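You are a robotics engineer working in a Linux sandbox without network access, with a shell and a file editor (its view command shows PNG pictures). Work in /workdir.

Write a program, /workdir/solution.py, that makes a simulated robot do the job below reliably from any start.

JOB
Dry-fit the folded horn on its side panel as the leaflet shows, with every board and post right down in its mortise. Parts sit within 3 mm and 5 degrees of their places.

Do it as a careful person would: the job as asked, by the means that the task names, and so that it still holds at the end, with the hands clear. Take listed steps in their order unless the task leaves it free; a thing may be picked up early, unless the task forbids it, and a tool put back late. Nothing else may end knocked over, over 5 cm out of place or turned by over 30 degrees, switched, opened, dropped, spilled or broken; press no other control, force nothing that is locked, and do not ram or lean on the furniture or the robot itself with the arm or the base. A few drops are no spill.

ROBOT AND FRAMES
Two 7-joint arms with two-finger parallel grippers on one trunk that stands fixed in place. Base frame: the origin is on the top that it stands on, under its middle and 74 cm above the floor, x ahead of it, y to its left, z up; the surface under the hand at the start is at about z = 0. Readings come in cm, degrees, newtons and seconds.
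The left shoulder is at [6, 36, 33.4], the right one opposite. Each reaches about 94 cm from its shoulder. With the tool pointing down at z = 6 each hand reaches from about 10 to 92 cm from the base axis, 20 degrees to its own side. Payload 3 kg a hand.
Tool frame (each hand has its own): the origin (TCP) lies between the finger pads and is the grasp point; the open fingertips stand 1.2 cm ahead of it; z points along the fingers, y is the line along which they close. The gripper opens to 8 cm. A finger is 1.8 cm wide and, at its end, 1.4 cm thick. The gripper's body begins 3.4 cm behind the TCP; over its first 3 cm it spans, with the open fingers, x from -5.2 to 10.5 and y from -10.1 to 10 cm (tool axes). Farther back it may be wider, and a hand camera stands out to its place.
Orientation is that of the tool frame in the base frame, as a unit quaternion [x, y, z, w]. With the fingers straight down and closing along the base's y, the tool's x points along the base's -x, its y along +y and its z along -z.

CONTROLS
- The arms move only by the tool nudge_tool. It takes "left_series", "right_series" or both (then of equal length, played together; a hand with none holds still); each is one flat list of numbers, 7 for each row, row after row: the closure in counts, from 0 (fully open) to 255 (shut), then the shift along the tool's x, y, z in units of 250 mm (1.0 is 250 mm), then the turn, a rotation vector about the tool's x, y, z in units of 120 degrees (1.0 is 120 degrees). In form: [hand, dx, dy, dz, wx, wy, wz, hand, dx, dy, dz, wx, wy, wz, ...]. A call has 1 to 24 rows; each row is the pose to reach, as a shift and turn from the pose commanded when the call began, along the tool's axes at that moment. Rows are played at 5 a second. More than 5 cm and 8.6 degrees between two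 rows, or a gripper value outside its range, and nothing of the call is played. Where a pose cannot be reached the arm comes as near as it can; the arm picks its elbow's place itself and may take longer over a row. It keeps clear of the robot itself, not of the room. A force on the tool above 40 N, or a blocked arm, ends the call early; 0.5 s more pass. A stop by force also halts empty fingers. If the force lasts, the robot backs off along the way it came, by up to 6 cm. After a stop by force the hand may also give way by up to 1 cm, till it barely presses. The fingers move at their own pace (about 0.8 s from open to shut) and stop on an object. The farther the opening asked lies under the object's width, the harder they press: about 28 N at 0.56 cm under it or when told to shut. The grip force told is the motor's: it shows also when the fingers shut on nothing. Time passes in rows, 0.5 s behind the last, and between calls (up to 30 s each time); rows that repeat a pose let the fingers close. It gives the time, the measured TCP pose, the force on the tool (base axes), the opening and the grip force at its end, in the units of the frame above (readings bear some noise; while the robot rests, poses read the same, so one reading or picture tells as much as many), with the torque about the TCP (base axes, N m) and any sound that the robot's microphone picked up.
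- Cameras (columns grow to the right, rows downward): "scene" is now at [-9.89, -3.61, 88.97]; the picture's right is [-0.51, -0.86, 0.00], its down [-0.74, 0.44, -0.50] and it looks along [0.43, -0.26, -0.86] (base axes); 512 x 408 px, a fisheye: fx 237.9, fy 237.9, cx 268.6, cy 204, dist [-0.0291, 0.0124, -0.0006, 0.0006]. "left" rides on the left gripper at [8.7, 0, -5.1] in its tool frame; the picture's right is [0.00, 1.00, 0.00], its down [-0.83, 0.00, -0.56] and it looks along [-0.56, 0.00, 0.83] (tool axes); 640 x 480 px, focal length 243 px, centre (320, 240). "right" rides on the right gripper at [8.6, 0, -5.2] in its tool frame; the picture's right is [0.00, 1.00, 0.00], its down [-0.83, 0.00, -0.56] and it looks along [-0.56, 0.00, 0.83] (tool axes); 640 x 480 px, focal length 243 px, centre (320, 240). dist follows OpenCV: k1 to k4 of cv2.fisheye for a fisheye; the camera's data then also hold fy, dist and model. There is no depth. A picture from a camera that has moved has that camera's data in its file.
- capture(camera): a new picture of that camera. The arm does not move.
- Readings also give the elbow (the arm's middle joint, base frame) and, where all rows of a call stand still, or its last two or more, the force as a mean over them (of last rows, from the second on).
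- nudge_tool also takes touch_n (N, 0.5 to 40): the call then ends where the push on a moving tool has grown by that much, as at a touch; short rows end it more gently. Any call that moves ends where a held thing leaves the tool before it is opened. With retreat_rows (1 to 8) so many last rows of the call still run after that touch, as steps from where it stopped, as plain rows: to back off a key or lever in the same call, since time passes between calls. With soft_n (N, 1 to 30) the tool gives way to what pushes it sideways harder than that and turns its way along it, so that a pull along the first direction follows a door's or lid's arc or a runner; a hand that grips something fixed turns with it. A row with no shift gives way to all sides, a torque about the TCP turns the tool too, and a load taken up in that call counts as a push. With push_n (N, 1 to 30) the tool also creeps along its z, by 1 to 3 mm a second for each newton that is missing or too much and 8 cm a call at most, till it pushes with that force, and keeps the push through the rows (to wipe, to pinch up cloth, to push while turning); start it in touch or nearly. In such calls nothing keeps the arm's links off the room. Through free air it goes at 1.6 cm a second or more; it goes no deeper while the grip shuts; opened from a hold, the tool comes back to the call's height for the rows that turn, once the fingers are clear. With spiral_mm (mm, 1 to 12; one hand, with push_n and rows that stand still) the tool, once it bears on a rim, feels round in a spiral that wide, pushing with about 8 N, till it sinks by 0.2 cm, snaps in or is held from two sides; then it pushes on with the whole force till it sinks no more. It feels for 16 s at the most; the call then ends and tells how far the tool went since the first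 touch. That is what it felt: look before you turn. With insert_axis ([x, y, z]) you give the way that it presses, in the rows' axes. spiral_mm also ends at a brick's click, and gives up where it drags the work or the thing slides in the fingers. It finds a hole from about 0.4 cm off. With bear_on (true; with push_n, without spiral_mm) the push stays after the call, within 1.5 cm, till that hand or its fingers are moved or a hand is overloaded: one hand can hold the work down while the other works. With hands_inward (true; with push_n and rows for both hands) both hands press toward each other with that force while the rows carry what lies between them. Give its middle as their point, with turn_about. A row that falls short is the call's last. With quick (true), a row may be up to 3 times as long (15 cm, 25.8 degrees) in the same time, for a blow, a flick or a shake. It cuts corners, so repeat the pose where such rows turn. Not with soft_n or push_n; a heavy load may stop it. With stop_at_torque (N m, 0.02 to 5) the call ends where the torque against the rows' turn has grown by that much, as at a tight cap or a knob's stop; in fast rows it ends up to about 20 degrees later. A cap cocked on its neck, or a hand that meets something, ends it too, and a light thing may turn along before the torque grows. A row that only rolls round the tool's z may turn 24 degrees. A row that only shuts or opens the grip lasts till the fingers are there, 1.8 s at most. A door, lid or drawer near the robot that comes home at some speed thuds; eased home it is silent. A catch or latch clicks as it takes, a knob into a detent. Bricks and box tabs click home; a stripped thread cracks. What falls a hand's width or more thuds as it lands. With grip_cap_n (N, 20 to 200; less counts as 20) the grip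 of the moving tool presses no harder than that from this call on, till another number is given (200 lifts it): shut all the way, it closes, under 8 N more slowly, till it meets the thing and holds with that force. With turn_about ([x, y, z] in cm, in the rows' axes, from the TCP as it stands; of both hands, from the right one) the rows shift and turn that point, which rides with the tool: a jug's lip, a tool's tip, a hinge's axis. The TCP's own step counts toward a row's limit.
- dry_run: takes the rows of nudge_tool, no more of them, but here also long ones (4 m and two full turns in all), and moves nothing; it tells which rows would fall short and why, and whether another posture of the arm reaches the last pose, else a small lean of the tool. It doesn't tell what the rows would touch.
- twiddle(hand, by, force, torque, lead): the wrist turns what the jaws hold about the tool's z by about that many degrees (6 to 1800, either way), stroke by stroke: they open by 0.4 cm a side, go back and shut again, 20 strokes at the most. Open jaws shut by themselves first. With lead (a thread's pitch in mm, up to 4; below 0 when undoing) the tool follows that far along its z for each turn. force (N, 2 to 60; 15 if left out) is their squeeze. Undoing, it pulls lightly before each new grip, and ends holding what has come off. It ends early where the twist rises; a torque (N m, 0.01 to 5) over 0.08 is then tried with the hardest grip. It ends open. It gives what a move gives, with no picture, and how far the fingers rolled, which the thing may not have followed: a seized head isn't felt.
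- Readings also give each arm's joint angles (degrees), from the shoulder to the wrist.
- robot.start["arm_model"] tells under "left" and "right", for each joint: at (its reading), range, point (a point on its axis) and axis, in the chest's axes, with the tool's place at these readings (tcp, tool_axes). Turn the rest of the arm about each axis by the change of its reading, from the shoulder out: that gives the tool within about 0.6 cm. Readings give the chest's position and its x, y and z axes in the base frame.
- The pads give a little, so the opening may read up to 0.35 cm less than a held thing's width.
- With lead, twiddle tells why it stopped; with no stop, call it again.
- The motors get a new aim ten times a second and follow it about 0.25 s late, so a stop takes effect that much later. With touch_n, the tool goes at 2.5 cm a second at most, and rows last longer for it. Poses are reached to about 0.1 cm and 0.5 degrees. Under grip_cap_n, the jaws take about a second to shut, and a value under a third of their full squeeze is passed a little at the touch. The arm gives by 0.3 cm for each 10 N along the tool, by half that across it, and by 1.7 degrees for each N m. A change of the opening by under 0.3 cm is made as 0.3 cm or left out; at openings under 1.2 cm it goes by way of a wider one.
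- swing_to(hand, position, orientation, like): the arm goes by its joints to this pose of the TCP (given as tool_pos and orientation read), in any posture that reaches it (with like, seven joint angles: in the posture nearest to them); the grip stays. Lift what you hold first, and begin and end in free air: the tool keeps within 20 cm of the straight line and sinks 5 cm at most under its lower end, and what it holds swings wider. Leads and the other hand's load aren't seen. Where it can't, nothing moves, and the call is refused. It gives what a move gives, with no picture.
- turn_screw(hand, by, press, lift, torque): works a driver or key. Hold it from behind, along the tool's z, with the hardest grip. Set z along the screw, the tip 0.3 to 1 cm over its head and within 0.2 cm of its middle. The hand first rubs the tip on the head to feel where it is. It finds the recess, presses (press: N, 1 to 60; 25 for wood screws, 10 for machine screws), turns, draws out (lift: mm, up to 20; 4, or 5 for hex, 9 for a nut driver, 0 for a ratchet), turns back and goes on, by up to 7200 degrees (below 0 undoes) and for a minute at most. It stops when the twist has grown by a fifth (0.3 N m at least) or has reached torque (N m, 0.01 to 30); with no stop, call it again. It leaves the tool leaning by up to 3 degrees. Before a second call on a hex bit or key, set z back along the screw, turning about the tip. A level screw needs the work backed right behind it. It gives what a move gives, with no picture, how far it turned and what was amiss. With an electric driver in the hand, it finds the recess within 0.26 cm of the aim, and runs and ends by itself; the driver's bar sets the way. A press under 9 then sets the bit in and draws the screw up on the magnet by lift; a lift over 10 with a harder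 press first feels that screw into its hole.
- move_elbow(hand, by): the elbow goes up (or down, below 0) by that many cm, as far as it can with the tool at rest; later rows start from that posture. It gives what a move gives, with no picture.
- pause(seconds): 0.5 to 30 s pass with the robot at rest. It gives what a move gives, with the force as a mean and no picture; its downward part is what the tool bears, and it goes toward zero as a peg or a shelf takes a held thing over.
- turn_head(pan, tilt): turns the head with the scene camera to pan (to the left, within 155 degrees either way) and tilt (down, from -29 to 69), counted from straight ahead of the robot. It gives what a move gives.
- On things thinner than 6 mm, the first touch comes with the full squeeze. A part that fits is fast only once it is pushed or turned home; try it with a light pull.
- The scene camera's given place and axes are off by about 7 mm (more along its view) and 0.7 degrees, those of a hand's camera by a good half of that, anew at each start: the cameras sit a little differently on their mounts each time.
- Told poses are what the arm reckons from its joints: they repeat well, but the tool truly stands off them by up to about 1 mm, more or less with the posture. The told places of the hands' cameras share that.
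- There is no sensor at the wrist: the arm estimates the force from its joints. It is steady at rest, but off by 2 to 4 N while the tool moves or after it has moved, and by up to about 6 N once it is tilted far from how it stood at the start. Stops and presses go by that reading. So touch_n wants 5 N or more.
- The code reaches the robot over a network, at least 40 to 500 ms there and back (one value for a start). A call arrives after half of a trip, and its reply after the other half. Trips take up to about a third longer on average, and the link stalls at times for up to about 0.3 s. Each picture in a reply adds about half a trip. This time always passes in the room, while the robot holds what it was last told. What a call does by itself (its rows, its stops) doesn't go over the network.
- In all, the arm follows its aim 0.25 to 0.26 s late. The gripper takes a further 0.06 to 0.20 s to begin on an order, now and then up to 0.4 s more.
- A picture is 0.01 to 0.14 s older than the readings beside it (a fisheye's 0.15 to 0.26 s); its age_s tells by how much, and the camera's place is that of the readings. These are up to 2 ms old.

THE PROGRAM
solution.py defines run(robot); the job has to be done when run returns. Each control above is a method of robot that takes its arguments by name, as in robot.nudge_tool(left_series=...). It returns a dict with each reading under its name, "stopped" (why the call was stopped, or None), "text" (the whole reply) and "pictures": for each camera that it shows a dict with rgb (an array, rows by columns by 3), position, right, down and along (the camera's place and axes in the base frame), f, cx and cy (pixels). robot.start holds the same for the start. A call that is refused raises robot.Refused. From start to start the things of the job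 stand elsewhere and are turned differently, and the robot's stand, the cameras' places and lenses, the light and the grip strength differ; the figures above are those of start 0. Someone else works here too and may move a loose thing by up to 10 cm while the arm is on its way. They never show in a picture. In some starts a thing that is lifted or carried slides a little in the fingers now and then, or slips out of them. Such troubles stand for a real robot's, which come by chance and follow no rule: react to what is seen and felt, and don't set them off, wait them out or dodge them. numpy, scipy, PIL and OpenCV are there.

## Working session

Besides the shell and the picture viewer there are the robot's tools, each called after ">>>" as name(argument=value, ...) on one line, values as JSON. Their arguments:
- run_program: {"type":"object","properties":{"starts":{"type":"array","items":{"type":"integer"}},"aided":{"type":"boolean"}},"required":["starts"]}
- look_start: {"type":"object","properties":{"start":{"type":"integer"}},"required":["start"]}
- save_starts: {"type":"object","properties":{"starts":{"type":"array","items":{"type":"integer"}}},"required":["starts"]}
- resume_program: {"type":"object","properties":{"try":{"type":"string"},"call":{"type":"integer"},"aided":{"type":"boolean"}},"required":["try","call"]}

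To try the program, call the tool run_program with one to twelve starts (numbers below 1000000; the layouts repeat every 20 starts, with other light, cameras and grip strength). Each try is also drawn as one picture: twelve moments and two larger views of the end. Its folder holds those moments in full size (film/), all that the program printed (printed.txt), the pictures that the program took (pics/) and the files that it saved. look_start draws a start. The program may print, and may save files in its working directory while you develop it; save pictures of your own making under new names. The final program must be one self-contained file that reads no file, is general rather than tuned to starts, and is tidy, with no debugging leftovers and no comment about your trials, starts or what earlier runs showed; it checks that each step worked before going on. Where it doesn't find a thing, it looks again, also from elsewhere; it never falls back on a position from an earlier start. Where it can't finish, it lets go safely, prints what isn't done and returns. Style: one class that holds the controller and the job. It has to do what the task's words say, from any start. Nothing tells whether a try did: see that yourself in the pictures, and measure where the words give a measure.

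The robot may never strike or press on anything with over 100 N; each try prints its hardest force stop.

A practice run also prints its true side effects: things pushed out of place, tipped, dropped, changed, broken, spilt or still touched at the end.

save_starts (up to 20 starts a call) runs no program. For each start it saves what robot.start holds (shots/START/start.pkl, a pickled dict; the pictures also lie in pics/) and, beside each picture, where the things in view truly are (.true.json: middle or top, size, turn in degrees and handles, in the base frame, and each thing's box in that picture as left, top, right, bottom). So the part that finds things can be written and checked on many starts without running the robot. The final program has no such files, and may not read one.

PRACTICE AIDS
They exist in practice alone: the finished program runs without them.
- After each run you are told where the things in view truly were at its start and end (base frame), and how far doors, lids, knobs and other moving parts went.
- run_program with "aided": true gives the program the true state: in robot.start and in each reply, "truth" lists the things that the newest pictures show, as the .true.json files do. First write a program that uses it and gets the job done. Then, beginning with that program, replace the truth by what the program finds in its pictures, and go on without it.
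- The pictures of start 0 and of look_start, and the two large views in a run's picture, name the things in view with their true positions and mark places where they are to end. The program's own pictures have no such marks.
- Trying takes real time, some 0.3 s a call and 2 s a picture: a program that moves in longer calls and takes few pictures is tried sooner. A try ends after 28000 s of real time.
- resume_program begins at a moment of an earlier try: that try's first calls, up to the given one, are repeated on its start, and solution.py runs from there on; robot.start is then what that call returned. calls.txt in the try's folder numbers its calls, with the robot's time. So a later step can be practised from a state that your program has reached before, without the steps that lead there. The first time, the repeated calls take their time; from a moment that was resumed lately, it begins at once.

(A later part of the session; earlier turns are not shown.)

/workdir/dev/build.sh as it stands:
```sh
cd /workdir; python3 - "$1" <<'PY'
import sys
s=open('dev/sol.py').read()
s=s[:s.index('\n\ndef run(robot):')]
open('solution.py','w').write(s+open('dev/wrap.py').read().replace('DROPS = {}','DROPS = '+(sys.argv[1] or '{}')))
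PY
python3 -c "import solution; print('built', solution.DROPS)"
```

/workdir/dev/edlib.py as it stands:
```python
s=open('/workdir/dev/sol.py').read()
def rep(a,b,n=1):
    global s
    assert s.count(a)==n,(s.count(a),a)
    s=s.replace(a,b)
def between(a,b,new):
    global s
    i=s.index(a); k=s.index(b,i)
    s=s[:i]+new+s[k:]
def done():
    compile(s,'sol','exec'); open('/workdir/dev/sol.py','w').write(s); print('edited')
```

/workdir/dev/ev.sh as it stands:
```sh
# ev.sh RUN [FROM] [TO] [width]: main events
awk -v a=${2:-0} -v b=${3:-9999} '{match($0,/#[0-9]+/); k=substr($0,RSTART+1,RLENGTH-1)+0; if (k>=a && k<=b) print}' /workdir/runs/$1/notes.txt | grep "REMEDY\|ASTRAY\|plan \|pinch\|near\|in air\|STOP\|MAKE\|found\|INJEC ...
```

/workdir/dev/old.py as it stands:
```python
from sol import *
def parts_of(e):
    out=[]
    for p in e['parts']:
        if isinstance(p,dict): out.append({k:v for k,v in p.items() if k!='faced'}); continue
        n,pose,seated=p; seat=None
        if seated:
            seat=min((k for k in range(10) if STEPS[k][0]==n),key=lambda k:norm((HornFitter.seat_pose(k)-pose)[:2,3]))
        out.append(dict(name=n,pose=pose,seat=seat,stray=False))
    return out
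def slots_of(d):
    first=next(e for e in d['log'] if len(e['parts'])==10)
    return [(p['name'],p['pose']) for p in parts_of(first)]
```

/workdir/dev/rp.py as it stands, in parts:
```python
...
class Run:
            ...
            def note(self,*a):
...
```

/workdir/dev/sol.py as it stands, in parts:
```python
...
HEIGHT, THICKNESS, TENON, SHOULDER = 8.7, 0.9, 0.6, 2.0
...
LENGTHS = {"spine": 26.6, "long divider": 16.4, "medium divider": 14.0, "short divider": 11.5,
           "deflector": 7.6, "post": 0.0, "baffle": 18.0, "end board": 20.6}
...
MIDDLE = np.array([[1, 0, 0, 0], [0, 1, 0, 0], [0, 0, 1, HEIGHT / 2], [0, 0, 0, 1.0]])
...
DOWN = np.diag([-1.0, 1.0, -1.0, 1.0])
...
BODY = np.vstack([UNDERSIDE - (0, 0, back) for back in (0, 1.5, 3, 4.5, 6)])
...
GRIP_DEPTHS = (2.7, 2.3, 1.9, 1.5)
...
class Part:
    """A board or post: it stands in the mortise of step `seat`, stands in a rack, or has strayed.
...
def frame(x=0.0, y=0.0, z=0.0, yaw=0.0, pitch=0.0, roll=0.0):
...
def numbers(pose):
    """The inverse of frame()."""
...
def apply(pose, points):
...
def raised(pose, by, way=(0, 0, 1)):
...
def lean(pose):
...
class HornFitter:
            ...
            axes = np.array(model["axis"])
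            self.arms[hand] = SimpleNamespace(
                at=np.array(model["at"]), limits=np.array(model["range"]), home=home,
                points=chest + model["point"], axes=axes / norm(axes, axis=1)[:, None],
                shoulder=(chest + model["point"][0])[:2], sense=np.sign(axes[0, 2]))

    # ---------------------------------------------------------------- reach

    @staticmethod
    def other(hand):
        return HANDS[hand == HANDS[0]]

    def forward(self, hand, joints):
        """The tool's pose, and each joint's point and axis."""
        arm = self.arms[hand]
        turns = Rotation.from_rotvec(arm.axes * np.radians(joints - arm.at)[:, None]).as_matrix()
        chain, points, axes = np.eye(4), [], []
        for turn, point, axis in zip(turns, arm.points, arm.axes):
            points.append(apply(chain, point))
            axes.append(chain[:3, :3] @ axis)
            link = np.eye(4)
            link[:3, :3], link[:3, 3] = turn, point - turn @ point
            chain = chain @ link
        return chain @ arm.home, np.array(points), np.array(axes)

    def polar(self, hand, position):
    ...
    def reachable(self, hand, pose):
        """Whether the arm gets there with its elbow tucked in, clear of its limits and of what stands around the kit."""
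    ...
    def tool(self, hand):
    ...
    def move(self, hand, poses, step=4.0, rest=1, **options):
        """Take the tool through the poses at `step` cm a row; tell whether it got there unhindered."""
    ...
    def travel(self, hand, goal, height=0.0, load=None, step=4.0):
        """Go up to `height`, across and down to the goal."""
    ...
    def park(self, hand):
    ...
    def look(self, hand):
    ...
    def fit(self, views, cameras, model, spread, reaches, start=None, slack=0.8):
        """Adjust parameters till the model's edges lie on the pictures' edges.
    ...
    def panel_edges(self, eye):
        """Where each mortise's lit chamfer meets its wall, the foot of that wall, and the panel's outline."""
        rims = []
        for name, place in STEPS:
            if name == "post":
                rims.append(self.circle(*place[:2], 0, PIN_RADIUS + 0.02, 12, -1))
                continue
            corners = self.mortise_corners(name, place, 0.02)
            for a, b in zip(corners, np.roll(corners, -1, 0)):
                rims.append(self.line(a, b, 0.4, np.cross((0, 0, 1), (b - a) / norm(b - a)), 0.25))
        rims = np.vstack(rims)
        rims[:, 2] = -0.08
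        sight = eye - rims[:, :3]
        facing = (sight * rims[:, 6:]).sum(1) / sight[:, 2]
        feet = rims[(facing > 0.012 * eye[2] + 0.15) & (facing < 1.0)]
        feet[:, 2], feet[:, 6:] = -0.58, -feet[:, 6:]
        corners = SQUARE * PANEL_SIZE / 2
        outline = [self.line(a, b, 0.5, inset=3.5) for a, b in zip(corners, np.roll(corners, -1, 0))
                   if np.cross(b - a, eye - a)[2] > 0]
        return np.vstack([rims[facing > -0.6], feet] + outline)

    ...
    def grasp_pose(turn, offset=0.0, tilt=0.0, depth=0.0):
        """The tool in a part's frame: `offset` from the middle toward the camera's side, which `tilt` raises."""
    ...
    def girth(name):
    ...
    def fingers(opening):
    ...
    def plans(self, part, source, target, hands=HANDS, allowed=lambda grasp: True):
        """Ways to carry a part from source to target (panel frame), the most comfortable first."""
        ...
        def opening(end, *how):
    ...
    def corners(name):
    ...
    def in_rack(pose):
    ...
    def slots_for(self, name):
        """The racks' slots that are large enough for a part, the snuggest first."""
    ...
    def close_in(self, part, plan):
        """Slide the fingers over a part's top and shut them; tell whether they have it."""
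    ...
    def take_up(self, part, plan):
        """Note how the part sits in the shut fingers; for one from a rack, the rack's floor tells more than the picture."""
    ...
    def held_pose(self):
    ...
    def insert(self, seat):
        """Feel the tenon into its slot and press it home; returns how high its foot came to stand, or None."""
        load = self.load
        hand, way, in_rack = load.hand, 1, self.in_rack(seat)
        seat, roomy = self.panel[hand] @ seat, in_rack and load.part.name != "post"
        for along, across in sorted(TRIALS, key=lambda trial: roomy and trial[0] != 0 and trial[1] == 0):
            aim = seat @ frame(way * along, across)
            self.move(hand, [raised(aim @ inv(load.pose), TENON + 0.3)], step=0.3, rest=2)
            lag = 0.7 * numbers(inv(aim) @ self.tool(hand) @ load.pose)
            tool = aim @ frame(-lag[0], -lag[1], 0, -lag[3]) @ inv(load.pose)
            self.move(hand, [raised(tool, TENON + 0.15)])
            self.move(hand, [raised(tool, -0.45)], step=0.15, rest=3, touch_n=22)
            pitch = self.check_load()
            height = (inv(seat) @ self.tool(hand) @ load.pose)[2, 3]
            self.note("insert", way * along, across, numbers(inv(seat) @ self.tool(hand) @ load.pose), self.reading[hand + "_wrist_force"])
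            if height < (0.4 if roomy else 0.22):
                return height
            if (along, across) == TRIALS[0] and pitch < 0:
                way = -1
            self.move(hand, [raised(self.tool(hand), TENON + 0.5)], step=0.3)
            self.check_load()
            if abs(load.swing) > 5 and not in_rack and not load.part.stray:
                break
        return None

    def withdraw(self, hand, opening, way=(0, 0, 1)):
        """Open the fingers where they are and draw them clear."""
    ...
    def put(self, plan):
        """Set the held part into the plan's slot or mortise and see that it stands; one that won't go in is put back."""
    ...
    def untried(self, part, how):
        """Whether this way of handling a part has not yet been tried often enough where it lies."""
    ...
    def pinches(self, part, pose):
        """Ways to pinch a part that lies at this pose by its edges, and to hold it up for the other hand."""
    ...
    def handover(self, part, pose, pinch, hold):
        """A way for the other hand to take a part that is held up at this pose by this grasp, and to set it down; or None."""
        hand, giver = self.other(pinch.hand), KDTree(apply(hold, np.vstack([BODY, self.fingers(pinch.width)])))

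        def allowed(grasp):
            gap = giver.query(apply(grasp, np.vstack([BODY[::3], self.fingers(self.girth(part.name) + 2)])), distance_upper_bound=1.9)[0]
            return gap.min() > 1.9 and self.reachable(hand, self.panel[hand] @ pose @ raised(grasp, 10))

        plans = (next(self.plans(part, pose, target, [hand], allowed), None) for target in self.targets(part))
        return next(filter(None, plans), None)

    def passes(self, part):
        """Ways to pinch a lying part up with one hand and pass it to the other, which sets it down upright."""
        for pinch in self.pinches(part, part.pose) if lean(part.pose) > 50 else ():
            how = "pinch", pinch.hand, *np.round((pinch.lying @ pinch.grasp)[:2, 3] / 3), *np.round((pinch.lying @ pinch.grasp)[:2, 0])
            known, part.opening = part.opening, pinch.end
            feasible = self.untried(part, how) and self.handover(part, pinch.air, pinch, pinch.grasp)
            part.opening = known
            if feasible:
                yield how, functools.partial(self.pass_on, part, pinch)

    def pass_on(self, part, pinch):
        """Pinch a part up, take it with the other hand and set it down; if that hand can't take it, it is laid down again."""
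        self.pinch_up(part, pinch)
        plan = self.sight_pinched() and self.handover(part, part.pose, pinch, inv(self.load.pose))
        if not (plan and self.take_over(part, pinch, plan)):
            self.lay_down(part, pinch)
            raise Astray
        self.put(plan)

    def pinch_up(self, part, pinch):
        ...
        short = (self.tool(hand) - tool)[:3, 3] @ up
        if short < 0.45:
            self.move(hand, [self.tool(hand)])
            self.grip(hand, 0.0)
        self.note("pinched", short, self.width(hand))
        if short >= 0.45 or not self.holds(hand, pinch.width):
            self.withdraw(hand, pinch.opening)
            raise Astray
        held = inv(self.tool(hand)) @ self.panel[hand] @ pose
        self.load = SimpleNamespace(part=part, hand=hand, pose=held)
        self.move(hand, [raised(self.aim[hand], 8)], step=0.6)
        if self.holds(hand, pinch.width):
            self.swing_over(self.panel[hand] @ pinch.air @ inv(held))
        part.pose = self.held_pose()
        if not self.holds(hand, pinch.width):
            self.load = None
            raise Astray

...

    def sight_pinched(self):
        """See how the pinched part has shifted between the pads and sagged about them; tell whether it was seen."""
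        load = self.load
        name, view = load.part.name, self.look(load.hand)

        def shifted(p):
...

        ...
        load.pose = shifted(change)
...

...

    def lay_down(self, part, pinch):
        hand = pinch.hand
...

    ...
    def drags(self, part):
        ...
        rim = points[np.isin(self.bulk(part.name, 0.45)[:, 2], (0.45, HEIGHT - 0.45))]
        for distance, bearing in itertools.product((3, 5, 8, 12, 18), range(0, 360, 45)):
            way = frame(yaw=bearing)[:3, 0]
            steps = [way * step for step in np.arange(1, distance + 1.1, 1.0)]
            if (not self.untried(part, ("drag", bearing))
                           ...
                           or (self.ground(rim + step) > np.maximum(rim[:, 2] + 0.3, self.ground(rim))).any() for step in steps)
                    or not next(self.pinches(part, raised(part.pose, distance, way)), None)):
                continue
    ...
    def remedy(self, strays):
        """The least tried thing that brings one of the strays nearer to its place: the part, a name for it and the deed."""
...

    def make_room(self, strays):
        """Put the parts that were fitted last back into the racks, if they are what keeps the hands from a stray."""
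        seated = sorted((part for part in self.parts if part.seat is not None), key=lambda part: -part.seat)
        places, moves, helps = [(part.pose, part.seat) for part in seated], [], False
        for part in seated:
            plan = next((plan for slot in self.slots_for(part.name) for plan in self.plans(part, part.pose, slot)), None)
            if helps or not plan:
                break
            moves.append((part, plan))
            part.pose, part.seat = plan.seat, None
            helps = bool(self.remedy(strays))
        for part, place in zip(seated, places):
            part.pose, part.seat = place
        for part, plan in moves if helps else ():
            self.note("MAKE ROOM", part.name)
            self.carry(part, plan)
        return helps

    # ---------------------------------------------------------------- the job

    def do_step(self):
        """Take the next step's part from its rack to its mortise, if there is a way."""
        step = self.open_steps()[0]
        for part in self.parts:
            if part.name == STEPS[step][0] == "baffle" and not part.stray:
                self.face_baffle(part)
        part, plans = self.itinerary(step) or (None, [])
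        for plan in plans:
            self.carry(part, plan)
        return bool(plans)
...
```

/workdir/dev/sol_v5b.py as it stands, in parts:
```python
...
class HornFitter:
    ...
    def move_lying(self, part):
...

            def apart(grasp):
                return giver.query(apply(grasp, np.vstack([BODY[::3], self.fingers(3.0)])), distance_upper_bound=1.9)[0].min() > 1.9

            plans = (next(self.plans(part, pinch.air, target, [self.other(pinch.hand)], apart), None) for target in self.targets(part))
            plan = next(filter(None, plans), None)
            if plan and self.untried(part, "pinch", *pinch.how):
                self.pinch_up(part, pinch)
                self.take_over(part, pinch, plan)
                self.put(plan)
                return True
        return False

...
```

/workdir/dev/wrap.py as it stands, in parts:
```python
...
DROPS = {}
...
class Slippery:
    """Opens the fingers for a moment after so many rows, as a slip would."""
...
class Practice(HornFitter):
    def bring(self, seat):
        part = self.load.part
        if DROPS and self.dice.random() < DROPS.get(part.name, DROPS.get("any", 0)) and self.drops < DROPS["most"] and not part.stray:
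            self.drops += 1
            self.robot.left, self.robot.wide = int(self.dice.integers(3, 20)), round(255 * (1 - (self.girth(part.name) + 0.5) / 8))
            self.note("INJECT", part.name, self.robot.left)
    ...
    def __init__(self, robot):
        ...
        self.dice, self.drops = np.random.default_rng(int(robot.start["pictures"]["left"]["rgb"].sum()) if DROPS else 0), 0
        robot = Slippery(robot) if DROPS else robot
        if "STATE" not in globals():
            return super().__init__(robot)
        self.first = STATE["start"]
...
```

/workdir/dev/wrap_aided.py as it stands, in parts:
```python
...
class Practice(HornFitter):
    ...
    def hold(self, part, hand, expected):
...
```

```bash
cd /workdir/dev; python3 - <<'EOF'
from edlib import *
rep('''        held = inv(self.tool(hand)) @ self.panel[hand] @ pose
        self.load = SimpleNamespace(part=part, hand=hand, pose=held)
''','''        along = (inv(self.tool(hand)) @ self.panel[hand] @ pose @ pinch.grasp)[0, 3]
        held = frame(along, 0, max(short, 0)) @ inv(pinch.grasp)
        self.load = SimpleNamespace(part=part, hand=hand, pose=held)
''')
rep('''        plan = self.sight_pinched() and self.handover(part, part.pose, pinch, inv(self.load.pose))
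        if not (plan and self.take_over(part, pinch, plan)):
            self.lay_down(part, pinch)
            raise Astray
        self.put(plan)
''','''        plan = self.handover(part, part.pose, pinch, inv(self.load.pose))
        plan = plan and self.sight_pinched(plan) and self.handover(part, part.pose, pinch, inv(self.load.pose))
        if not (plan and self.take_over(part, pinch, plan)):
            self.park(self.other(pinch.hand))
            self.lay_down(part, pinch)
            raise Astray
        self.put(plan)
''')
between('    def sight_pinched(','    def lay_down(','''    def sight_pinched(self, plan):
        """Bring the other hand over the pinched part and see how far it sags about the pads; tell whether it was seen."""
        load, hand = self.load, plan.hand
        name, giver = load.part.name, self.held_pose() @ inv(load.pose)
        self.opening[hand], self.parked[hand] = self.girth(name) + 2, False
        self.travel(hand, self.panel[hand] @ load.part.pose @ raised(plan.grasp, 10))
        view, steps = self.look(hand), int(LENGTHS[name] ** 2 / 45)

        def shifted(p):
            return frame(*p[:3], 0, p[3]) @ load.pose

        fits = [self.fit([view], lambda p: [inv(giver @ shifted(p)) @ view.eye], functools.partial(self.part_edges, name),
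                         (0.15, 0.15, 0.15, 1 + steps), (8, 5, 3, 2), np.array([0, 0, 0, 3.0 * step]), 1.2) for step in range(-steps, steps + 1)]
        change, share = max(fits, key=lambda fit: fit[1] - 0.002 * abs(fit[0][3]))
        self.note("in air", change, share)
        load.pose = shifted(change)
        load.part.pose = self.held_pose()
        return share > 0.3

    def take_over(self, part, pinch, plan):
        """Grip the part that the other hand holds up, and take that hand away; tell whether that worked."""
        hand, giver = plan.hand, pinch.hand
        plan.openings[0] = self.opening[hand]
        if not (self.travel(hand, self.panel[hand] @ part.pose @ raised(plan.grasp, 10)) and self.close_in(part, plan)):
            return False
        self.withdraw(giver, pinch.opening, -self.tool(giver)[:3, 2])
        self.move(giver, [raised(self.aim[giver], 12, (0, np.sign(self.arms[giver].shoulder[1]), 0))])
        self.park(giver)
        self.take_up(part, plan)
        return True

''')
rep("            if height < (0.4 if roomy else 0.22):\n","            if height < (0.4 if in_rack else 0.22):\n")
between('    def passes(','    def pass_on(','''    def passes(self, part, shift=(0, 0, 0)):
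        """Ways to pinch a lying part up with one hand and pass it to the other, which sets it down upright."""
        pose = frame(*shift) @ part.pose
        for pinch in self.pinches(part, pose) if lean(pose) > 50 else ():
            how = "pinch", pinch.hand, *np.round((pinch.lying @ pinch.grasp)[:2, 3] / 3), *np.round((pinch.lying @ pinch.grasp)[:2, 0])
            known, part.opening = part.opening, pinch.end
            feasible = self.untried(part, how) and self.handover(part, pinch.air, pinch, pinch.grasp)
            part.opening = known
            if feasible:
                yield how, functools.partial(self.pass_on, part, pinch)

''')
rep('''            steps = [way * step for step in np.arange(1, distance + 1.1, 1.0)]''','''            steps = [way * step for step in range(1, distance + 1)]''')
rep('''                    or not next(self.pinches(part, raised(part.pose, distance, way)), None)):''',
    '''                    or not all(next(self.passes(part, way * (distance + miss)), None) for miss in (0.4, -0.6))):''')
rep('''itertools.product((3, 5, 8, 12, 18), range(0, 360, 45))''','''itertools.product((2, 4, 6, 8, 11, 14, 18), range(0, 360, 45))''')
between('    def make_room(','    # ---------------------------------------------------------------- the job','''    def make_room(self, strays):
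        """Move standing parts to slots elsewhere, if they keep the hands from a stray: those in the racks, then the last fitted."""
        around = KDTree(np.vstack([apply(stray.pose, self.corners(stray.name))[:, :2] for stray in strays]))

        def distance(pose, name):
            return around.query(apply(pose, self.corners(name))[:, :2])[0].min()

        racked = [part for part in self.parts if part.seat is None and not part.stray and distance(part.pose, part.name) < 9]
        standing = (sorted(racked, key=lambda part: distance(part.pose, part.name))
                    + sorted((part for part in self.parts if part.seat is not None), key=lambda part: -part.seat))
        places, moves, helps = [(part.pose, part.seat) for part in standing], [], False
        for part in standing:
            slots = [slot for slot in sorted(self.slots_for(part.name), key=lambda slot: -min(distance(slot, part.name), 9))
                     if part.seat is not None or distance(slot, part.name) > distance(part.pose, part.name) + 3]
            plan = next((plan for slot in slots for plan in self.plans(part, part.pose, slot)), None)
            if plan:
                moves.append((part, plan))
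                part.pose, part.seat = plan.seat, None
                helps = bool(self.remedy(strays))
            if helps or part.seat is not None:
                break
        for part, place in zip(standing, places):
            part.pose, part.seat = place
        for part, plan in moves if helps else ():
            self.note("MAKE ROOM", part.name)
            self.carry(part, plan)
        return helps

''')
done()
EOF
cat > t_room.py <<'EOF'
"""t_room.py RUN K : what tidy would do in the state logged at picture K"""
import sys,time
from rp import *
r=Run(sys.argv[1]); j=r.j; k=int(sys.argv[2])
j.parts=[Part(**p) for p in (parts_of(r.log[k]) if k>0 else r.d['parts'])]; j.slots=[Part(n,p) for n,p in r.log[k]['slots']]
def carry(part,plan): print('  carry',part.name,plan.hand,numbers(plan.seat).round(1)); part.pose,part.seat=plan.seat,None
j.carry=carry; strays=[p for p in j.parts if p.stray]; print([(p.name,numbers(p.pose@MIDDLE).round(1)) for p in strays])
t=time.time(); rem=j.remedy(strays); print(rem and rem[1],round(time.time()-t))
if not rem:
    print(j.make_room(strays),round(time.time()-t)); rem=j.remedy(strays); print(rem and rem[1])
EOF
timeout 250 python3 t_room.py 029_start61 -1; timeout 300 python3 t_room.py 029_start62 78;timeout 100 python3 t_room.py 022_start56 -1
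```

```text
edited
[('baffle', array([  -3.1,  -26.1,    0.2, -169.7,    0.2,   90. ]))]
None 5
MAKE ROOM end board
  carry end board right [  -0.1   33.4   -0.9 -180.     0.     0. ]
True 9
('pinch', 'right', np.float64(2.0), np.float64(-8.0), np.float64(-1.0), np.float64(-0.0))
[('end board', array([  -1.7,   39.6,   -0.5, -179.9,   -0.1,   97.5]))]
('drag', 225) 18
```

```bash
cd /workdir/dev; cat > t_prof.py <<'EOF'
import sys,time,cProfile,pstats,signal
from rp import *
r=Run(sys.argv[1]); j=r.j; k=int(sys.argv[2])
j.parts=[Part(**p) for p in parts_of(r.log[k])]; j.slots=[Part(n,p) for n,p in r.log[k]['slots']]
strays=[p for p in j.parts if p.stray]; print([(p.name[:5],p.seat,numbers(p.pose@MIDDLE)[[0,1,3]].round(1).tolist()) for p in j.parts])
def stop(*a): raise KeyboardInterrupt
signal.signal(signal.SIGALRM,stop); signal.alarm(100)
h=j.handover
def ho(part,pose,pinch,hold):
    t=time.time(); p=h(part,pose,pinch,hold); print(pinch.hand,numbers(pose@MIDDLE).round(0),numbers(hold@DOWN).round(0),bool(p),round(time.time()-t,1)); return p
j.handover=ho
pr=cProfile.Profile(); pr.enable()
try: rem=j.remedy(strays); print(rem and rem[1])
except KeyboardInterrupt: pass
pr.disable(); pstats.Stats(pr).sort_stats('cumtime').print_stats(12)
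EOF
python3 t_prof.py 029_start62 78 | tr -s ' ' | cut -c1-200 | grep -v "^$" | head -50
```

```text
[('end b', None, [0.1, 29.8, -180.0]), ('mediu', 2, [2.3, 2.1, -175.0]), ('defle', None, [-4.9, 22.6, 180.0]), ('post', None, [6.9, -22.6, 0.0]), ('spine', 0, [9.8, 0.0, -90.0]), ('post', None, [7.0, 
left [16. 27. 37. -0. 0. 45.] [ 5. 1. 4. 12. 0. -90.] False 4.8
left [16. 17. 37. -0. 0. 45.] [ 5. 1. 4. 12. 0. -90.] False 5.0
left [11. 27. 37. -0. 0. 45.] [ 5. 1. 4. 12. 0. -90.] False 4.7
left [11. 17. 37. -0. 0. 45.] [ 5. 1. 4. 12. 0. -90.] False 4.5
left [21. 27. 37. -0. 0. 45.] [ 5. 1. 4. 12. 0. -90.] False 3.2
left [21. 17. 37. -0. 0. 45.] [ 5. 1. 4. 12. 0. -90.] False 3.0
left [16. 27. 37. -0. 0. 45.] [ -5. 1. 4. 168. 0. 90.] False 4.4
left [16. 17. 37. -0. 0. 45.] [ -5. 1. 4. 168. 0. 90.] False 4.9
left [11. 27. 37. -0. 0. 45.] [ -5. 1. 4. 168. 0. 90.] False 4.6
left [11. 17. 37. -0. 0. 45.] [ -5. 1. 4. 168. 0. 90.] False 4.6
left [21. 27. 37. -0. 0. 45.] [ -5. 1. 4. 168. 0. 90.] False 2.9
left [21. 17. 37. -0. 0. 45.] [ -5. 1. 4. 168. 0. 90.] False 2.9
left [16. 27. 37. -0. 0. 45.] [ 5. 1. 4. 12. 0. -90.] False 4.3
left [16. 17. 37. -0. 0. 45.] [ 5. 1. 4. 12. 0. -90.] False 4.8
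left [11. 27. 37. -0. 0. 45.] [ 5. 1. 4. 12. 0. -90.] False 4.5
left [11. 17. 37. -0. 0. 45.] [ 5. 1. 4. 12. 0. -90.] False 4.6
left [21. 27. 37. -0. 0. 45.] [ 5. 1. 4. 12. 0. -90.] False 3.0
left [21. 17. 37. -0. 0. 45.] [ 5. 1. 4. 12. 0. -90.] False 3.2
left [16. 27. 37. -0. 0. 45.] [ -5. 1. 4. 168. 0. 90.] False 5.2
left [16. 17. 37. -0. 0. 45.] [ -5. 1. 4. 168. 0. 90.] False 4.6
left [11. 27. 37. -0. 0. 45.] [ -5. 1. 4. 168. 0. 90.] False 4.6
left [11. 17. 37. -0. 0. 45.] [ -5. 1. 4. 168. 0. 90.] False 4.8
left [21. 27. 37. -0. 0. 45.] [ -5. 1. 4. 168. 0. 90.] False 3.4
 71227267 function calls (71119489 primitive calls) in 100.000 seconds
 Ordered by: cumulative time
 List reduced from 252 to 12 due to restriction <12>
 ncalls tottime percall cumtime percall filename:lineno(function)
 1 0.000 0.000 100.000 100.000 /workdir/dev/sol.py:1534(remedy)
 3 0.001 0.000 99.994 33.331 /workdir/dev/sol.py:1370(passes)
 1 0.000 0.000 99.828 99.828 /workdir/dev/sol.py:1504(drags)
 102567/3 0.050 0.000 99.822 33.274 {built-in method builtins.all}
 3 0.000 0.000 99.822 33.274 /workdir/dev/sol.py:1516(<genexpr>)
 218/2 0.022 0.000 99.822 49.911 {built-in method builtins.next}
 24 0.001 0.000 99.069 4.128 /workdir/dev/t_prof.py:9(ho)
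 24 0.000 0.000 99.050 4.127 /workdir/dev/sol.py:1359(handover)
 215 0.001 0.000 99.023 0.461 /workdir/dev/sol.py:1367(<genexpr>)
 192 0.485 0.003 99.000 0.516 /workdir/dev/sol.py:1054(plans)
 204167 0.278 0.000 86.423 0.000 /workdir/dev/sol.py:1094(<genexpr>)
 14990 0.129 0.000 59.741 0.004 /workdir/dev/sol.py:1075(within_reach)
```

```bash
cd /workdir/dev; python3 - <<'EOF'
from edlib import *
between('        def allowed(grasp):','        plans = (next(self.plans(part, pose, target, [hand]','''        def apart(grasp):
            taker = apply(grasp, np.vstack([BODY[::3], self.fingers(self.girth(part.name) + 2)]))
            return giver.query(taker, distance_upper_bound=1.9)[0].min() > 1.9

        def allowed(grasp):
            return apart(grasp) and self.reachable(hand, self.panel[hand] @ pose @ raised(grasp, 10))

        turns, offsets = self.grips(part.name)
        if not any(apart(self.grasp_pose(turn, offset, 0, GRIP_DEPTHS[-1])) for turn in turns for offset in (offsets[0], offsets[-1])):
            return None
''')
rep('''        if name == "post":
            turns, flips, offsets = range(0, 360, 30), range(0, 360, 30), (0,)
        else:
            turns, flips = (0, 180), (0, 180) if self.in_rack(target) else self.flips(part)
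            offsets = [s for s in np.arange(-4, 4.1, 0.5) if abs(s) <= LENGTHS[name] / 2 - SHOULDER + 0.25]
''','''        turns, offsets = self.grips(name)
        flips = turns if name == "post" or self.in_rack(target) else self.flips(part)
''')
rep('''    @staticmethod
    @functools.cache
    def bulk(''','''    @staticmethod
    def grips(name):
        """The turns and the offsets with which a part can be gripped by its top."""
        if name == "post":
            return range(0, 360, 30), [0]
        return (0, 180), [offset for offset in np.arange(-4, 4.1, 0.5) if abs(offset) <= LENGTHS[name] / 2 - SHOULDER + 0.25]

    @staticmethod
    @functools.cache
    def bulk(''')
done()
EOF
python3 t_prof.py 029_start62 78 | tr -s ' ' | cut -c1-200 | grep -v "^$" | grep -v "False 0.0" | head -24
```

```text
edited
[('end b', None, [0.1, 29.8, -180.0]), ('mediu', 2, [2.3, 2.1, -175.0]), ('defle', None, [-4.9, 22.6, 180.0]), ('post', None, [6.9, -22.6, 0.0]), ('spine', 0, [9.8, 0.0, -90.0]), ('post', None, [7.0, 
left [16. 27. 37. -0. 0. 45.] [ -5. 1. 4. 0. 0. -90.] True 0.9
left [16. 27. 37. -0. 0. 45.] [ -5. 1. 4. -168. 0. 90.] True 0.8
left [16. 27. 37. -0. 0. 45.] [ -5. 1. 4. -168. 0. 90.] True 1.0
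left [16. 27. 37. -0. 0. 45.] [ -5. 1. 4. -168. 0. 90.] True 1.1
left [16. 27. 37. -0. 0. 45.] [ -5. 1. 4. -168. 0. 90.] True 0.7
('drag', 135)
 11474614 function calls (11450501 primitive calls) in 16.274 seconds
 Ordered by: cumulative time
 List reduced from 260 to 12 due to restriction <12>
 ncalls tottime percall cumtime percall filename:lineno(function)
 1 0.000 0.000 16.274 16.274 /workdir/dev/sol.py:1544(remedy)
 2 0.007 0.003 16.078 8.039 /workdir/dev/sol.py:1514(drags)
 1787/460 0.006 0.000 15.909 0.035 {built-in method builtins.all}
 27 0.007 0.000 14.353 0.532 /workdir/dev/sol.py:1380(passes)
 39 0.000 0.000 14.157 0.363 /workdir/dev/sol.py:1526(<genexpr>)
 79/21 0.000 0.000 14.156 0.674 {built-in method builtins.next}
 211 0.032 0.000 9.053 0.043 /workdir/dev/sol.py:1337(pinches)
 3895 0.056 0.000 8.568 0.002 /workdir/dev/sol.py:227(reachable)
 3841 0.017 0.000 7.809 0.002 /workdir/dev/sol.py:222(posture)
 3841 1.235 0.000 7.186 0.002 /workdir/dev/sol.py:208(solve)
 198 0.006 0.000 5.977 0.030 /workdir/dev/sol.py:1054(can_carry)
 189 0.004 0.000 5.288 0.028 /workdir/dev/t_prof.py:9(ho)
```

```bash
cd /workdir/runs; for f in */notes.txt; do grep -B6 "held thing left" $f | grep "plan \|held thing" | tr -s ' ' | sed 's/stopped in//; s/(\(left\|right\) hand).*//; s/np.float64//g' | cut -c1-60 | tr '\n' ' ' | awk -v f=$(dirname $f) 'NF{print f,$0}'; done | cut -c1-200 | tail -22; cd ../dev; python3 - <<'EOF'
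s=open('wrap.py').read()
s=s.replace('''        if DROPS and self.dice.random() < DROPS.get(part.name, DROPS.get("any", 0)) and self.drops < DROPS["most"] and not part.stray:
''','''        self.brought += not part.stray
        if DROPS and not part.stray and self.drops < DROPS["most"] and (
                self.brought == self.nth if "nth" in DROPS else self.dice.random() < DROPS.get(part.name, DROPS.get("any", 0))):
''')
s=s.replace('''        robot = Slippery(robot) if DROPS else robot
''','''        robot = Slippery(robot) if DROPS else robot
        self.brought, self.nth = 0, int(self.dice.integers(*DROPS.get("nth", (1, 11))))
''')
s=s.replace("self.dice.integers(3, 20)","self.dice.integers(*DROPS.get('rows', (3, 20)))")
open('wrap.py','w').write(s)
EOF
./build.sh '{"nth":(1,11),"most":1,"rows":(9,22)}'
```

```text
011_start15 [117s #23] plan long divider left (0, 0, (0.0), 0, 2.7) [135s #25] STOP left transfer  row 4  
011_start2 [418s #72] plan end board right (0, 0, (-0.5), 10, 1.9) [439s #74] STOP right transfer  row 4  
012_start40 [435s #73] plan end board left (0, 0, (0.0), 0, 2.7) [454s #75] STOP left transfer  row 11  
012_start48 [368s #66] plan baffle left (180, 0, (0.0), 0, 2.7) [392s #68] STOP left transfer  row 12  [459s #79] plan end board left (0, 0, (0.0), 0, 2.7) [477s #81] STOP left transfer  row 9  
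019_start50 [212s #37] plan spine left (180, 0, (0.0), 0, 1.9) [218s #37] STOP left bring  row 14  
022_start54 [236s #38] STOP left pinch_up  row 6  
029_start62 [352s #66] plan short divider left (0, 180, (3.5), 0, 2.7) [357s #66] STOP left fly  row 5  
built {'nth': (1, 11), 'most': 1, 'rows': (9, 22)}
```

>>> run_program(starts=[65,66,67,68,69,70,72,73], aided=true)

```text
start 65: the program ran to its end; ended at 979 s after 623 calls; force stops 3, the hardest at 40 N; side effects: none; picture: runs/030_start65/film.png
truly, at the start (base frame, cm): spine board middle [34.0, 21.4, 5.0], turned 0.0 degrees; long divider middle [34.0, 14.2, 5.0], turned 0.0 degrees; medium divider middle [34.0, -38.2, 5.0], turned 0.0 degrees; short divider middle [29.0, -34.6, 5.0], turned 0.0 degrees; deflector board middle [29.0, 10.6, 5.0], turned 0.0 degrees; baffle board middle [34.0, -41.8, 5.0], turned 0.0 degrees; end board middle [34.0, 17.8, 5.0], turned 0.0 degrees; end board middle [34.0, -45.4, 5.0], turned 0.0 degrees; beech brace post middle [41.0, 10.6, 5.0], turned 90.0 degrees; beech brace post middle [41.0, -34.6, 5.0], turned 90.0 degrees; leaflet middle [59.2, -5.2, 13.3], turned -90.0 degrees; mortised side panel middle [34.0, -12.0, 0.8], turned -90.0 degrees; ceramic resistor middle [42.5, 36.0, 1.5], turned -90.0 degrees; red capacitor middle [42.6, 44.0, 2.5], turned -90.0 degrees; ceramic resistor middle [36.8, 36.0, 1.5], turned -90.0 degrees; yellow capacitor middle [36.9, 44.0, 2.2], turned -90.0 degrees
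truly, at the end (base frame, cm): spine board middle [46.4, -12.0, 1.5], turned 90.0 degrees; long divider middle [34.1, 14.2, 5.0], turned 0.0 degrees; medium divider middle [34.1, -38.2, 5.0], turned 0.0 degrees; short divider middle [29.1, -34.6, 5.0], turned 0.0 degrees; deflector board middle [29.1, 10.6, 5.0], turned 0.0 degrees; baffle board middle [34.0, -41.8, 5.0], turned 0.0 degrees; end board middle [34.0, 17.8, 5.0], turned 0.0 degrees; end board middle [34.0, -45.4, 5.0], turned 0.0 degrees; beech brace post middle [41.0, -34.7, 5.0], turned 147.0 degrees; beech brace post middle [41.0, 10.7, 5.0], turned 89.0 degrees; leaflet middle [58.9, 67.0, 13.3], turned -90.0 degrees; crossover board middle [34.0, 67.0, 2.7], turned -90.0 degrees; yellow capacitor middle [36.9, 44.0, 2.2], turned -90.0 degrees; red capacitor middle [42.6, 44.0, 2.5], turned -90.0 degrees; blue capacitor middle [31.0, 44.0, 2.0], turned -90.0 degrees; cartridge fuse middle [25.3, 44.0, 1.8], turned -90.0 degrees
Stopped: no way was found to go on. Not fitted: spine, long divider, medium divider, short divider, deflector, post, post, baffle, end board, end board.
[370s #64] INJECT post 12

start 66: the program ran to its end; ended at 1061 s after 470 calls; force stops 0; side effects: none; picture: runs/030_start66/film.png
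truly, at the start (base frame, cm): spine board middle [29.0, 16.4, 5.0], turned 0.0 degrees; long divider middle [29.0, 9.2, 5.0], turned 0.0 degrees; medium divider middle [29.0, -43.2, 5.0], turned 0.0 degrees; short divider middle [24.0, -39.6, 5.0], turned 0.0 degrees; deflector board middle [24.0, 5.6, 5.0], turned 0.0 degrees; baffle board middle [29.0, -46.8, 5.0], turned 0.0 degrees; end board middle [29.0, 12.8, 5.0], turned 0.0 degrees; end board middle [29.0, -50.4, 5.0], turned 0.0 degrees; beech brace post middle [36.0, 5.6, 5.0], turned 90.0 degrees; beech brace post middle [36.0, -39.6, 5.0], turned 90.0 degrees; leaflet middle [54.7, -16.2, 13.3], turned -91.0 degrees; ceramic resistor middle [37.5, 31.0, 1.5], turned -90.0 degrees; ceramic resistor middle [31.8, 31.0, 1.5], turned -90.0 degrees; red capacitor middle [37.6, 39.0, 2.5], turned -90.0 degrees; yellow capacitor middle [31.9, 39.0, 2.2], turned -90.0 degrees; mortised side panel middle [29.0, -17.0, 0.8], turned -90.0 degrees
truly, at the end (base frame, cm): spine board middle [38.9, -17.0, 5.3], turned 90.0 degrees; long divider middle [27.9, -11.1, 5.3], turned 0.0 degrees; medium divider middle [31.3, -14.9, 5.3], turned 5.0 degrees; short divider middle [25.5, -20.6, 5.3], turned 5.0 degrees; deflector board middle [35.1, -27.2, 5.3], turned 44.0 degrees; baffle board middle [19.1, -12.7, 5.3], turned -90.0 degrees; end board middle [29.0, -3.2, 5.3], turned 0.0 degrees; end board middle [28.9, -35.0, 1.8], turned 0.0 degrees; beech brace post middle [23.5, -26.1, 5.3], turned 90.0 degrees; beech brace post middle [32.5, -7.1, 5.3], turned 89.0 degrees; leaflet middle [53.9, 62.0, 13.3], turned -90.0 degrees; crossover board middle [29.0, 62.0, 2.7], turned -90.0 degrees; red capacitor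 middle [37.6, 39.0, 2.5], turned -90.0 degrees; yellow capacitor middle [31.9, 39.0, 2.2], turned -90.0 degrees
Stopped: no way was found to go on. Not fitted: end board.
[619s #78] INJECT end board 11

start 67: the program ran to its end; ended at 726 s after 440 calls; force stops 0; side effects: none; picture: runs/030_start67/film.png
truly, at the start (base frame, cm): spine board middle [34.0, 6.4, 5.0], turned 0.0 degrees; long divider middle [34.0, -0.8, 5.0], turned 0.0 degrees; medium divider middle [34.0, -53.2, 5.0], turned 0.0 degrees; short divider middle [29.0, -49.6, 5.0], turned 0.0 degrees; deflector board middle [29.0, -4.4, 5.0], turned 0.0 degrees; baffle board middle [34.0, -56.8, 5.0], turned 0.0 degrees; end board middle [34.0, 2.8, 5.0], turned 0.0 degrees; end board middle [34.0, -60.4, 5.0], turned 0.0 degrees; beech brace post middle [41.0, -4.4, 5.0], turned 90.0 degrees; beech brace post middle [41.0, -49.6, 5.0], turned 90.0 degrees; leaflet middle [59.1, -27.7, 13.3], turned -92.0 degrees; ceramic resistor middle [42.5, 21.0, 1.5], turned -90.0 degrees; ceramic resistor middle [36.8, 21.0, 1.5], turned -90.0 degrees; mortised side panel middle [34.0, -27.0, 0.8], turned -90.0 degrees; red capacitor middle [42.6, 29.0, 2.5], turned -90.0 degrees; yellow capacitor middle [36.9, 29.0, 2.2], turned -90.0 degrees
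truly, at the end (base frame, cm): spine board middle [43.9, -27.0, 5.3], turned 90.0 degrees; long divider middle [33.0, -21.0, 5.3], turned 0.0 degrees; medium divider middle [36.3, -24.9, 5.3], turned 5.0 degrees; short divider middle [30.6, -30.6, 5.3], turned 5.0 degrees; deflector board middle [40.1, -37.1, 5.3], turned 46.0 degrees; baffle board middle [24.2, -22.7, 5.3], turned -90.0 degrees; end board middle [34.1, -13.2, 5.3], turned 0.0 degrees; end board middle [34.1, -40.9, 5.3], turned 0.0 degrees; beech brace post middle [28.6, -36.0, 5.3], turned 90.0 degrees; beech brace post middle [37.6, -17.1, 5.3], turned 94.0 degrees; leaflet middle [58.8, 52.0, 13.3], turned -90.0 degrees; crossover board middle [34.0, 52.0, 2.7], turned -90.0 degrees; large copper coil middle [42.0, 74.0, 1.3], turned 90.0 degrees
All boards and posts are down in their mortises.
[333s #58] INJECT post 20

start 68: the program ran to its end; ended at 788 s after 499 calls; force stops 0; side effects: none; picture: runs/030_start68/film.png
truly, at the start (base frame, cm): spine board middle [39.0, 6.4, 5.0], turned 0.0 degrees; long divider middle [39.0, -0.8, 5.0], turned 0.0 degrees; medium divider middle [39.0, -53.2, 5.0], turned 0.0 degrees; short divider middle [34.0, -49.6, 5.0], turned 0.0 degrees; deflector board middle [34.0, -4.4, 5.0], turned 0.0 degrees; baffle board middle [39.0, -56.8, 5.0], turned 0.0 degrees; end board middle [39.0, 2.8, 5.0], turned 0.0 degrees; end board middle [39.0, -60.4, 5.0], turned 0.0 degrees; beech brace post middle [46.0, -4.4, 5.0], turned 90.0 degrees; beech brace post middle [46.0, -49.6, 5.0], turned 90.0 degrees; leaflet middle [63.4, -28.1, 13.3], turned -90.0 degrees; ceramic resistor middle [47.5, 21.0, 1.5], turned -90.0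 degrees; ceramic resistor middle [41.8, 21.0, 1.5], turned -90.0 degrees; mortised side panel middle [39.0, -27.0, 0.8], turned -90.0 degrees; red capacitor middle [47.6, 29.0, 2.5], turned -90.0 degrees; yellow capacitor middle [41.9, 29.0, 2.2], turned -90.0 degrees
truly, at the end (base frame, cm): spine board middle [48.9, -26.9, 5.3], turned 90.0 degrees; long divider middle [37.9, -21.0, 5.3], turned 0.0 degrees; medium divider middle [41.3, -24.8, 5.3], turned 5.0 degrees; short divider middle [35.5, -30.5, 5.3], turned 5.0 degrees; deflector board middle [45.1, -37.0, 5.3], turned 45.0 degrees; baffle board middle [29.2, -22.6, 5.3], turned -90.0 degrees; end board middle [39.0, -13.1, 5.3], turned 0.0 degrees; end board middle [39.0, -40.8, 5.3], turned 0.0 degrees; beech brace post middle [33.5, -35.9, 5.3], turned 90.0 degrees; beech brace post middle [42.5, -17.0, 5.3], turned 89.0 degrees; crossover board middle [39.0, 52.0, 2.7], turned -90.0 degrees; large copper coil middle [47.0, 74.0, 1.3], turned 90.0 degrees; leaflet middle [63.8, 52.0, 13.3], turned -90.0 degrees
All boards and posts are down in their mortises.
[429s #73] INJECT baffle 11

start 69: the program ran to its end; ended at 934 s after 502 calls; force stops 0; side effects: none; picture: runs/030_start69/film.png
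truly, at the start (base frame, cm): spine board middle [39.0, 21.4, 5.0], turned 0.0 degrees; long divider middle [39.0, 14.2, 5.0], turned 0.0 degrees; medium divider middle [39.0, -38.2, 5.0], turned 0.0 degrees; short divider middle [34.0, -34.6, 5.0], turned 0.0 degrees; deflector board middle [34.0, 10.6, 5.0], turned 0.0 degrees; baffle board middle [39.0, -41.8, 5.0], turned 0.0 degrees; end board middle [39.0, 17.8, 5.0], turned 0.0 degrees; end board middle [39.0, -45.4, 5.0], turned 0.0 degrees; beech brace post middle [46.0, 10.6, 5.0], turned 90.0 degrees; beech brace post middle [46.0, -34.6, 5.0], turned 90.0 degrees; ceramic resistor middle [47.5, 36.0, 1.5], turned -90.0 degrees; ceramic resistor middle [41.8, 36.0, 1.5], turned -90.0 degrees; leaflet middle [63.7, -14.0, 13.3], turned -87.0 degrees; red capacitor middle [47.6, 44.0, 2.5], turned -90.0 degrees; terminal plug middle [36.1, 36.0, 1.7], turned -90.0 degrees; yellow capacitor middle [41.9, 44.0, 2.2], turned -90.0 degrees
truly, at the end (base frame, cm): spine board middle [48.9, -12.0, 5.3], turned 90.0 degrees; long divider middle [38.0, -6.1, 5.3], turned 0.0 degrees; medium divider middle [41.3, -9.9, 5.3], turned 5.0 degrees; short divider middle [35.5, -15.6, 5.3], turned 5.0 degrees; deflector board middle [45.1, -22.1, 5.3], turned 45.0 degrees; baffle board middle [29.2, -7.7, 5.3], turned -90.0 degrees; end board middle [39.0, 1.8, 5.3], turned 0.0 degrees; end board middle [39.1, -25.9, 5.3], turned 0.0 degrees; beech brace post middle [42.5, -2.1, 5.3], turned 88.0 degrees; beech brace post middle [33.5, -21.0, 5.3], turned 166.0 degrees; crossover board middle [39.0, 67.0, 2.7], turned -90.0 degrees; leaflet middle [63.9, 67.0, 13.3], turned -90.0 degrees; blue capacitor middle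 [36.0, 44.0, 2.0], turned -90.0 degrees; yellow capacitor middle [41.9, 44.0, 2.2], turned -90.0 degrees; cartridge fuse middle [30.3, 44.0, 1.8], turned -90.0 degrees; red capacitor middle [47.6, 44.0, 2.5], turned -90.0 degrees
All boards and posts are down in their mortises.
[401s #60] INJECT post 15

start 70: the program ran to its end; ended at 1056 s after 580 calls; force stops 0; side effects: none; picture: runs/030_start70/film.png
truly, at the start (base frame, cm): spine board middle [39.0, 21.4, 5.0], turned 0.0 degrees; long divider middle [39.0, 14.2, 5.0], turned 0.0 degrees; medium divider middle [39.0, -38.2, 5.0], turned 0.0 degrees; short divider middle [34.0, -34.6, 5.0], turned 0.0 degrees; deflector board middle [34.0, 10.6, 5.0], turned 0.0 degrees; baffle board middle [39.0, -41.8, 5.0], turned 0.0 degrees; end board middle [39.0, 17.8, 5.0], turned 0.0 degrees; end board middle [39.0, -45.4, 5.0], turned 0.0 degrees; beech brace post middle [46.0, 10.6, 5.0], turned 90.0 degrees; beech brace post middle [46.0, -34.6, 5.0], turned 90.0 degrees; leaflet middle [64.0, -9.6, 13.3], turned -92.0 degrees; ceramic resistor middle [47.5, 36.0, 1.5], turned -90.0 degrees; red capacitor middle [47.6, 44.0, 2.5], turned -90.0 degrees; mortised side panel middle [39.0, -12.0, 0.8], turned -90.0 degrees; yellow capacitor middle [41.9, 44.0, 2.2], turned -90.0 degrees
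truly, at the end (base frame, cm): spine board middle [48.9, -12.0, 5.3], turned 90.0 degrees; long divider middle [37.9, -6.0, 5.3], turned 0.0 degrees; medium divider middle [41.3, -9.9, 5.3], turned -175.0 degrees; short divider middle [35.6, -15.6, 5.3], turned 5.0 degrees; deflector board middle [45.2, -22.1, 5.3], turned 45.0 degrees; baffle board middle [29.2, -7.7, 5.3], turned -90.0 degrees; end board middle [39.1, 1.8, 5.3], turned 0.0 degrees; end board middle [39.1, -25.8, 5.3], turned 0.0 degrees; beech brace post middle [42.5, -2.1, 5.3], turned 90.0 degrees; beech brace post middle [33.5, -21.0, 5.3], turned 88.0 degrees; crossover board middle [39.0, 67.0, 2.7], turned -90.0 degrees; leaflet middle [63.9, 67.0, 13.3], turned -90.0 degrees; blue capacitor middle [36.0, 44.0, 2.0], turned -90.0 degrees; yellow capacitor middle [41.9, 44.0, 2.2], turned -90.0 degrees; cartridge fuse middle [30.3, 44.0, 1.8], turned -90.0 degrees; red capacitor middle [47.6, 44.0, 2.5], turned -90.0 degrees
All boards and posts are down in their mortises.
[221s #36] INJECT medium divider 16

start 72: the program ran to its end; ended at 1078 s after 596 calls; force stops 1, the hardest at 40 N; side effects: none; picture: runs/030_start72/film.png
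truly, at the start (base frame, cm): spine board middle [39.0, 11.4, 5.0], turned 0.0 degrees; long divider middle [39.0, 4.2, 5.0], turned 0.0 degrees; medium divider middle [39.0, -48.2, 5.0], turned 0.0 degrees; short divider middle [34.0, -44.6, 5.0], turned 0.0 degrees; deflector board middle [34.0, 0.6, 5.0], turned 0.0 degrees; baffle board middle [39.0, -51.8, 5.0], turned 0.0 degrees; end board middle [39.0, 7.8, 5.0], turned 0.0 degrees; end board middle [39.0, -55.4, 5.0], turned 0.0 degrees; beech brace post middle [46.0, 0.6, 5.0], turned 90.0 degrees; beech brace post middle [46.0, -44.6, 5.0], turned 90.0 degrees; leaflet middle [64.9, -19.4, 13.3], turned -90.0 degrees; mortised side panel middle [39.0, -22.0, 0.8], turned -90.0 degrees; ceramic resistor middle [47.5, 26.0, 1.5], turned -90.0 degrees; ceramic resistor middle [41.8, 26.0, 1.5], turned -90.0 degrees; red capacitor middle [47.6, 34.0, 2.5], turned -90.0 degrees; terminal plug middle [36.1, 26.0, 1.7], turned -90.0 degrees
truly, at the end (base frame, cm): spine board middle [51.5, -22.1, 1.5], turned 90.0 degrees; long divider middle [38.9, 4.3, 5.0], turned 0.0 degrees; medium divider middle [39.0, -48.2, 5.0], turned 0.0 degrees; short divider middle [33.9, -44.5, 5.0], turned 0.0 degrees; deflector board middle [34.0, 0.6, 5.0], turned 0.0 degrees; baffle board middle [39.0, -51.8, 5.0], turned 0.0 degrees; end board middle [39.0, 7.8, 5.0], turned 0.0 degrees; end board middle [39.0, -55.4, 5.0], turned 0.0 degrees; beech brace post middle [46.0, 0.6, 5.0], turned 90.0 degrees; beech brace post middle [46.0, -44.6, 5.0], turned 90.0 degrees; crossover board middle [39.0, 57.0, 2.7], turned -90.0 degrees; leaflet middle [63.8, 57.0, 13.3], turned -90.0 degrees; large copper coil middle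 [47.0, 79.0, 1.3], turned 90.0 degrees
Stopped: no way was found to go on. Not fitted: spine, long divider, medium divider, short divider, deflector, post, post, baffle, end board, end board.
[292s #48] INJECT deflector 16

start 73: the program ran to its end; ended at 882 s after 501 calls; force stops 0; side effects: none; picture: runs/030_start73/film.png
truly, at the start (base frame, cm): spine board middle [34.0, 16.4, 5.0], turned 0.0 degrees; long divider middle [34.0, 9.2, 5.0], turned 0.0 degrees; medium divider middle [34.0, -43.2, 5.0], turned 0.0 degrees; short divider middle [29.0, -39.6, 5.0], turned 0.0 degrees; deflector board middle [29.0, 5.6, 5.0], turned 0.0 degrees; baffle board middle [34.0, -46.8, 5.0], turned 0.0 degrees; end board middle [34.0, 12.8, 5.0], turned 0.0 degrees; end board middle [34.0, -50.4, 5.0], turned 0.0 degrees; beech brace post middle [41.0, 5.6, 5.0], turned 90.0 degrees; beech brace post middle [41.0, -39.6, 5.0], turned 90.0 degrees; leaflet middle [58.1, -18.9, 13.3], turned -91.0 degrees; ceramic resistor middle [42.5, 31.0, 1.5], turned -90.0 degrees; ceramic resistor middle [36.8, 31.0, 1.5], turned -90.0 degrees; red capacitor middle [42.6, 39.0, 2.5], turned -90.0 degrees; mortised side panel middle [34.0, -17.0, 0.8], turned -90.0 degrees; terminal plug middle [31.1, 31.0, 1.7], turned -90.0 degrees
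truly, at the end (base frame, cm): spine board middle [43.9, -17.0, 5.3], turned 90.0 degrees; long divider middle [32.9, -11.0, 5.3], turned 0.0 degrees; medium divider middle [36.2, -14.9, 5.3], turned 5.0 degrees; short divider middle [30.5, -20.6, 5.3], turned 5.0 degrees; deflector board middle [40.1, -27.1, 5.3], turned 45.0 degrees; baffle board middle [24.1, -12.7, 5.3], turned -90.0 degrees; end board middle [34.0, -30.9, 5.3], turned 0.0 degrees; end board middle [34.0, -3.1, 5.3], turned 0.0 degrees; beech brace post middle [28.5, -26.0, 5.3], turned 92.0 degrees; beech brace post middle [37.5, -7.1, 5.3], turned 89.0 degrees; leaflet middle [58.8, 62.0, 13.3], turned -90.0 degrees; crossover board middle [34.0, 62.0, 2.7], turned -90.0 degrees; yellow capacitor middle [36.8, 39.0, 2.2], turned -90.0 degrees; red capacitor middle [42.6, 39.0, 2.5], turned -90.0 degrees; blue capacitor middle [31.0, 39.0, 2.0], turned -90.0 degrees; large copper coil middle [42.0, 84.0, 1.3], turned 90.0 degrees
All boards and posts are down in their mortises.
[488s #78] INJECT baffle 12
```

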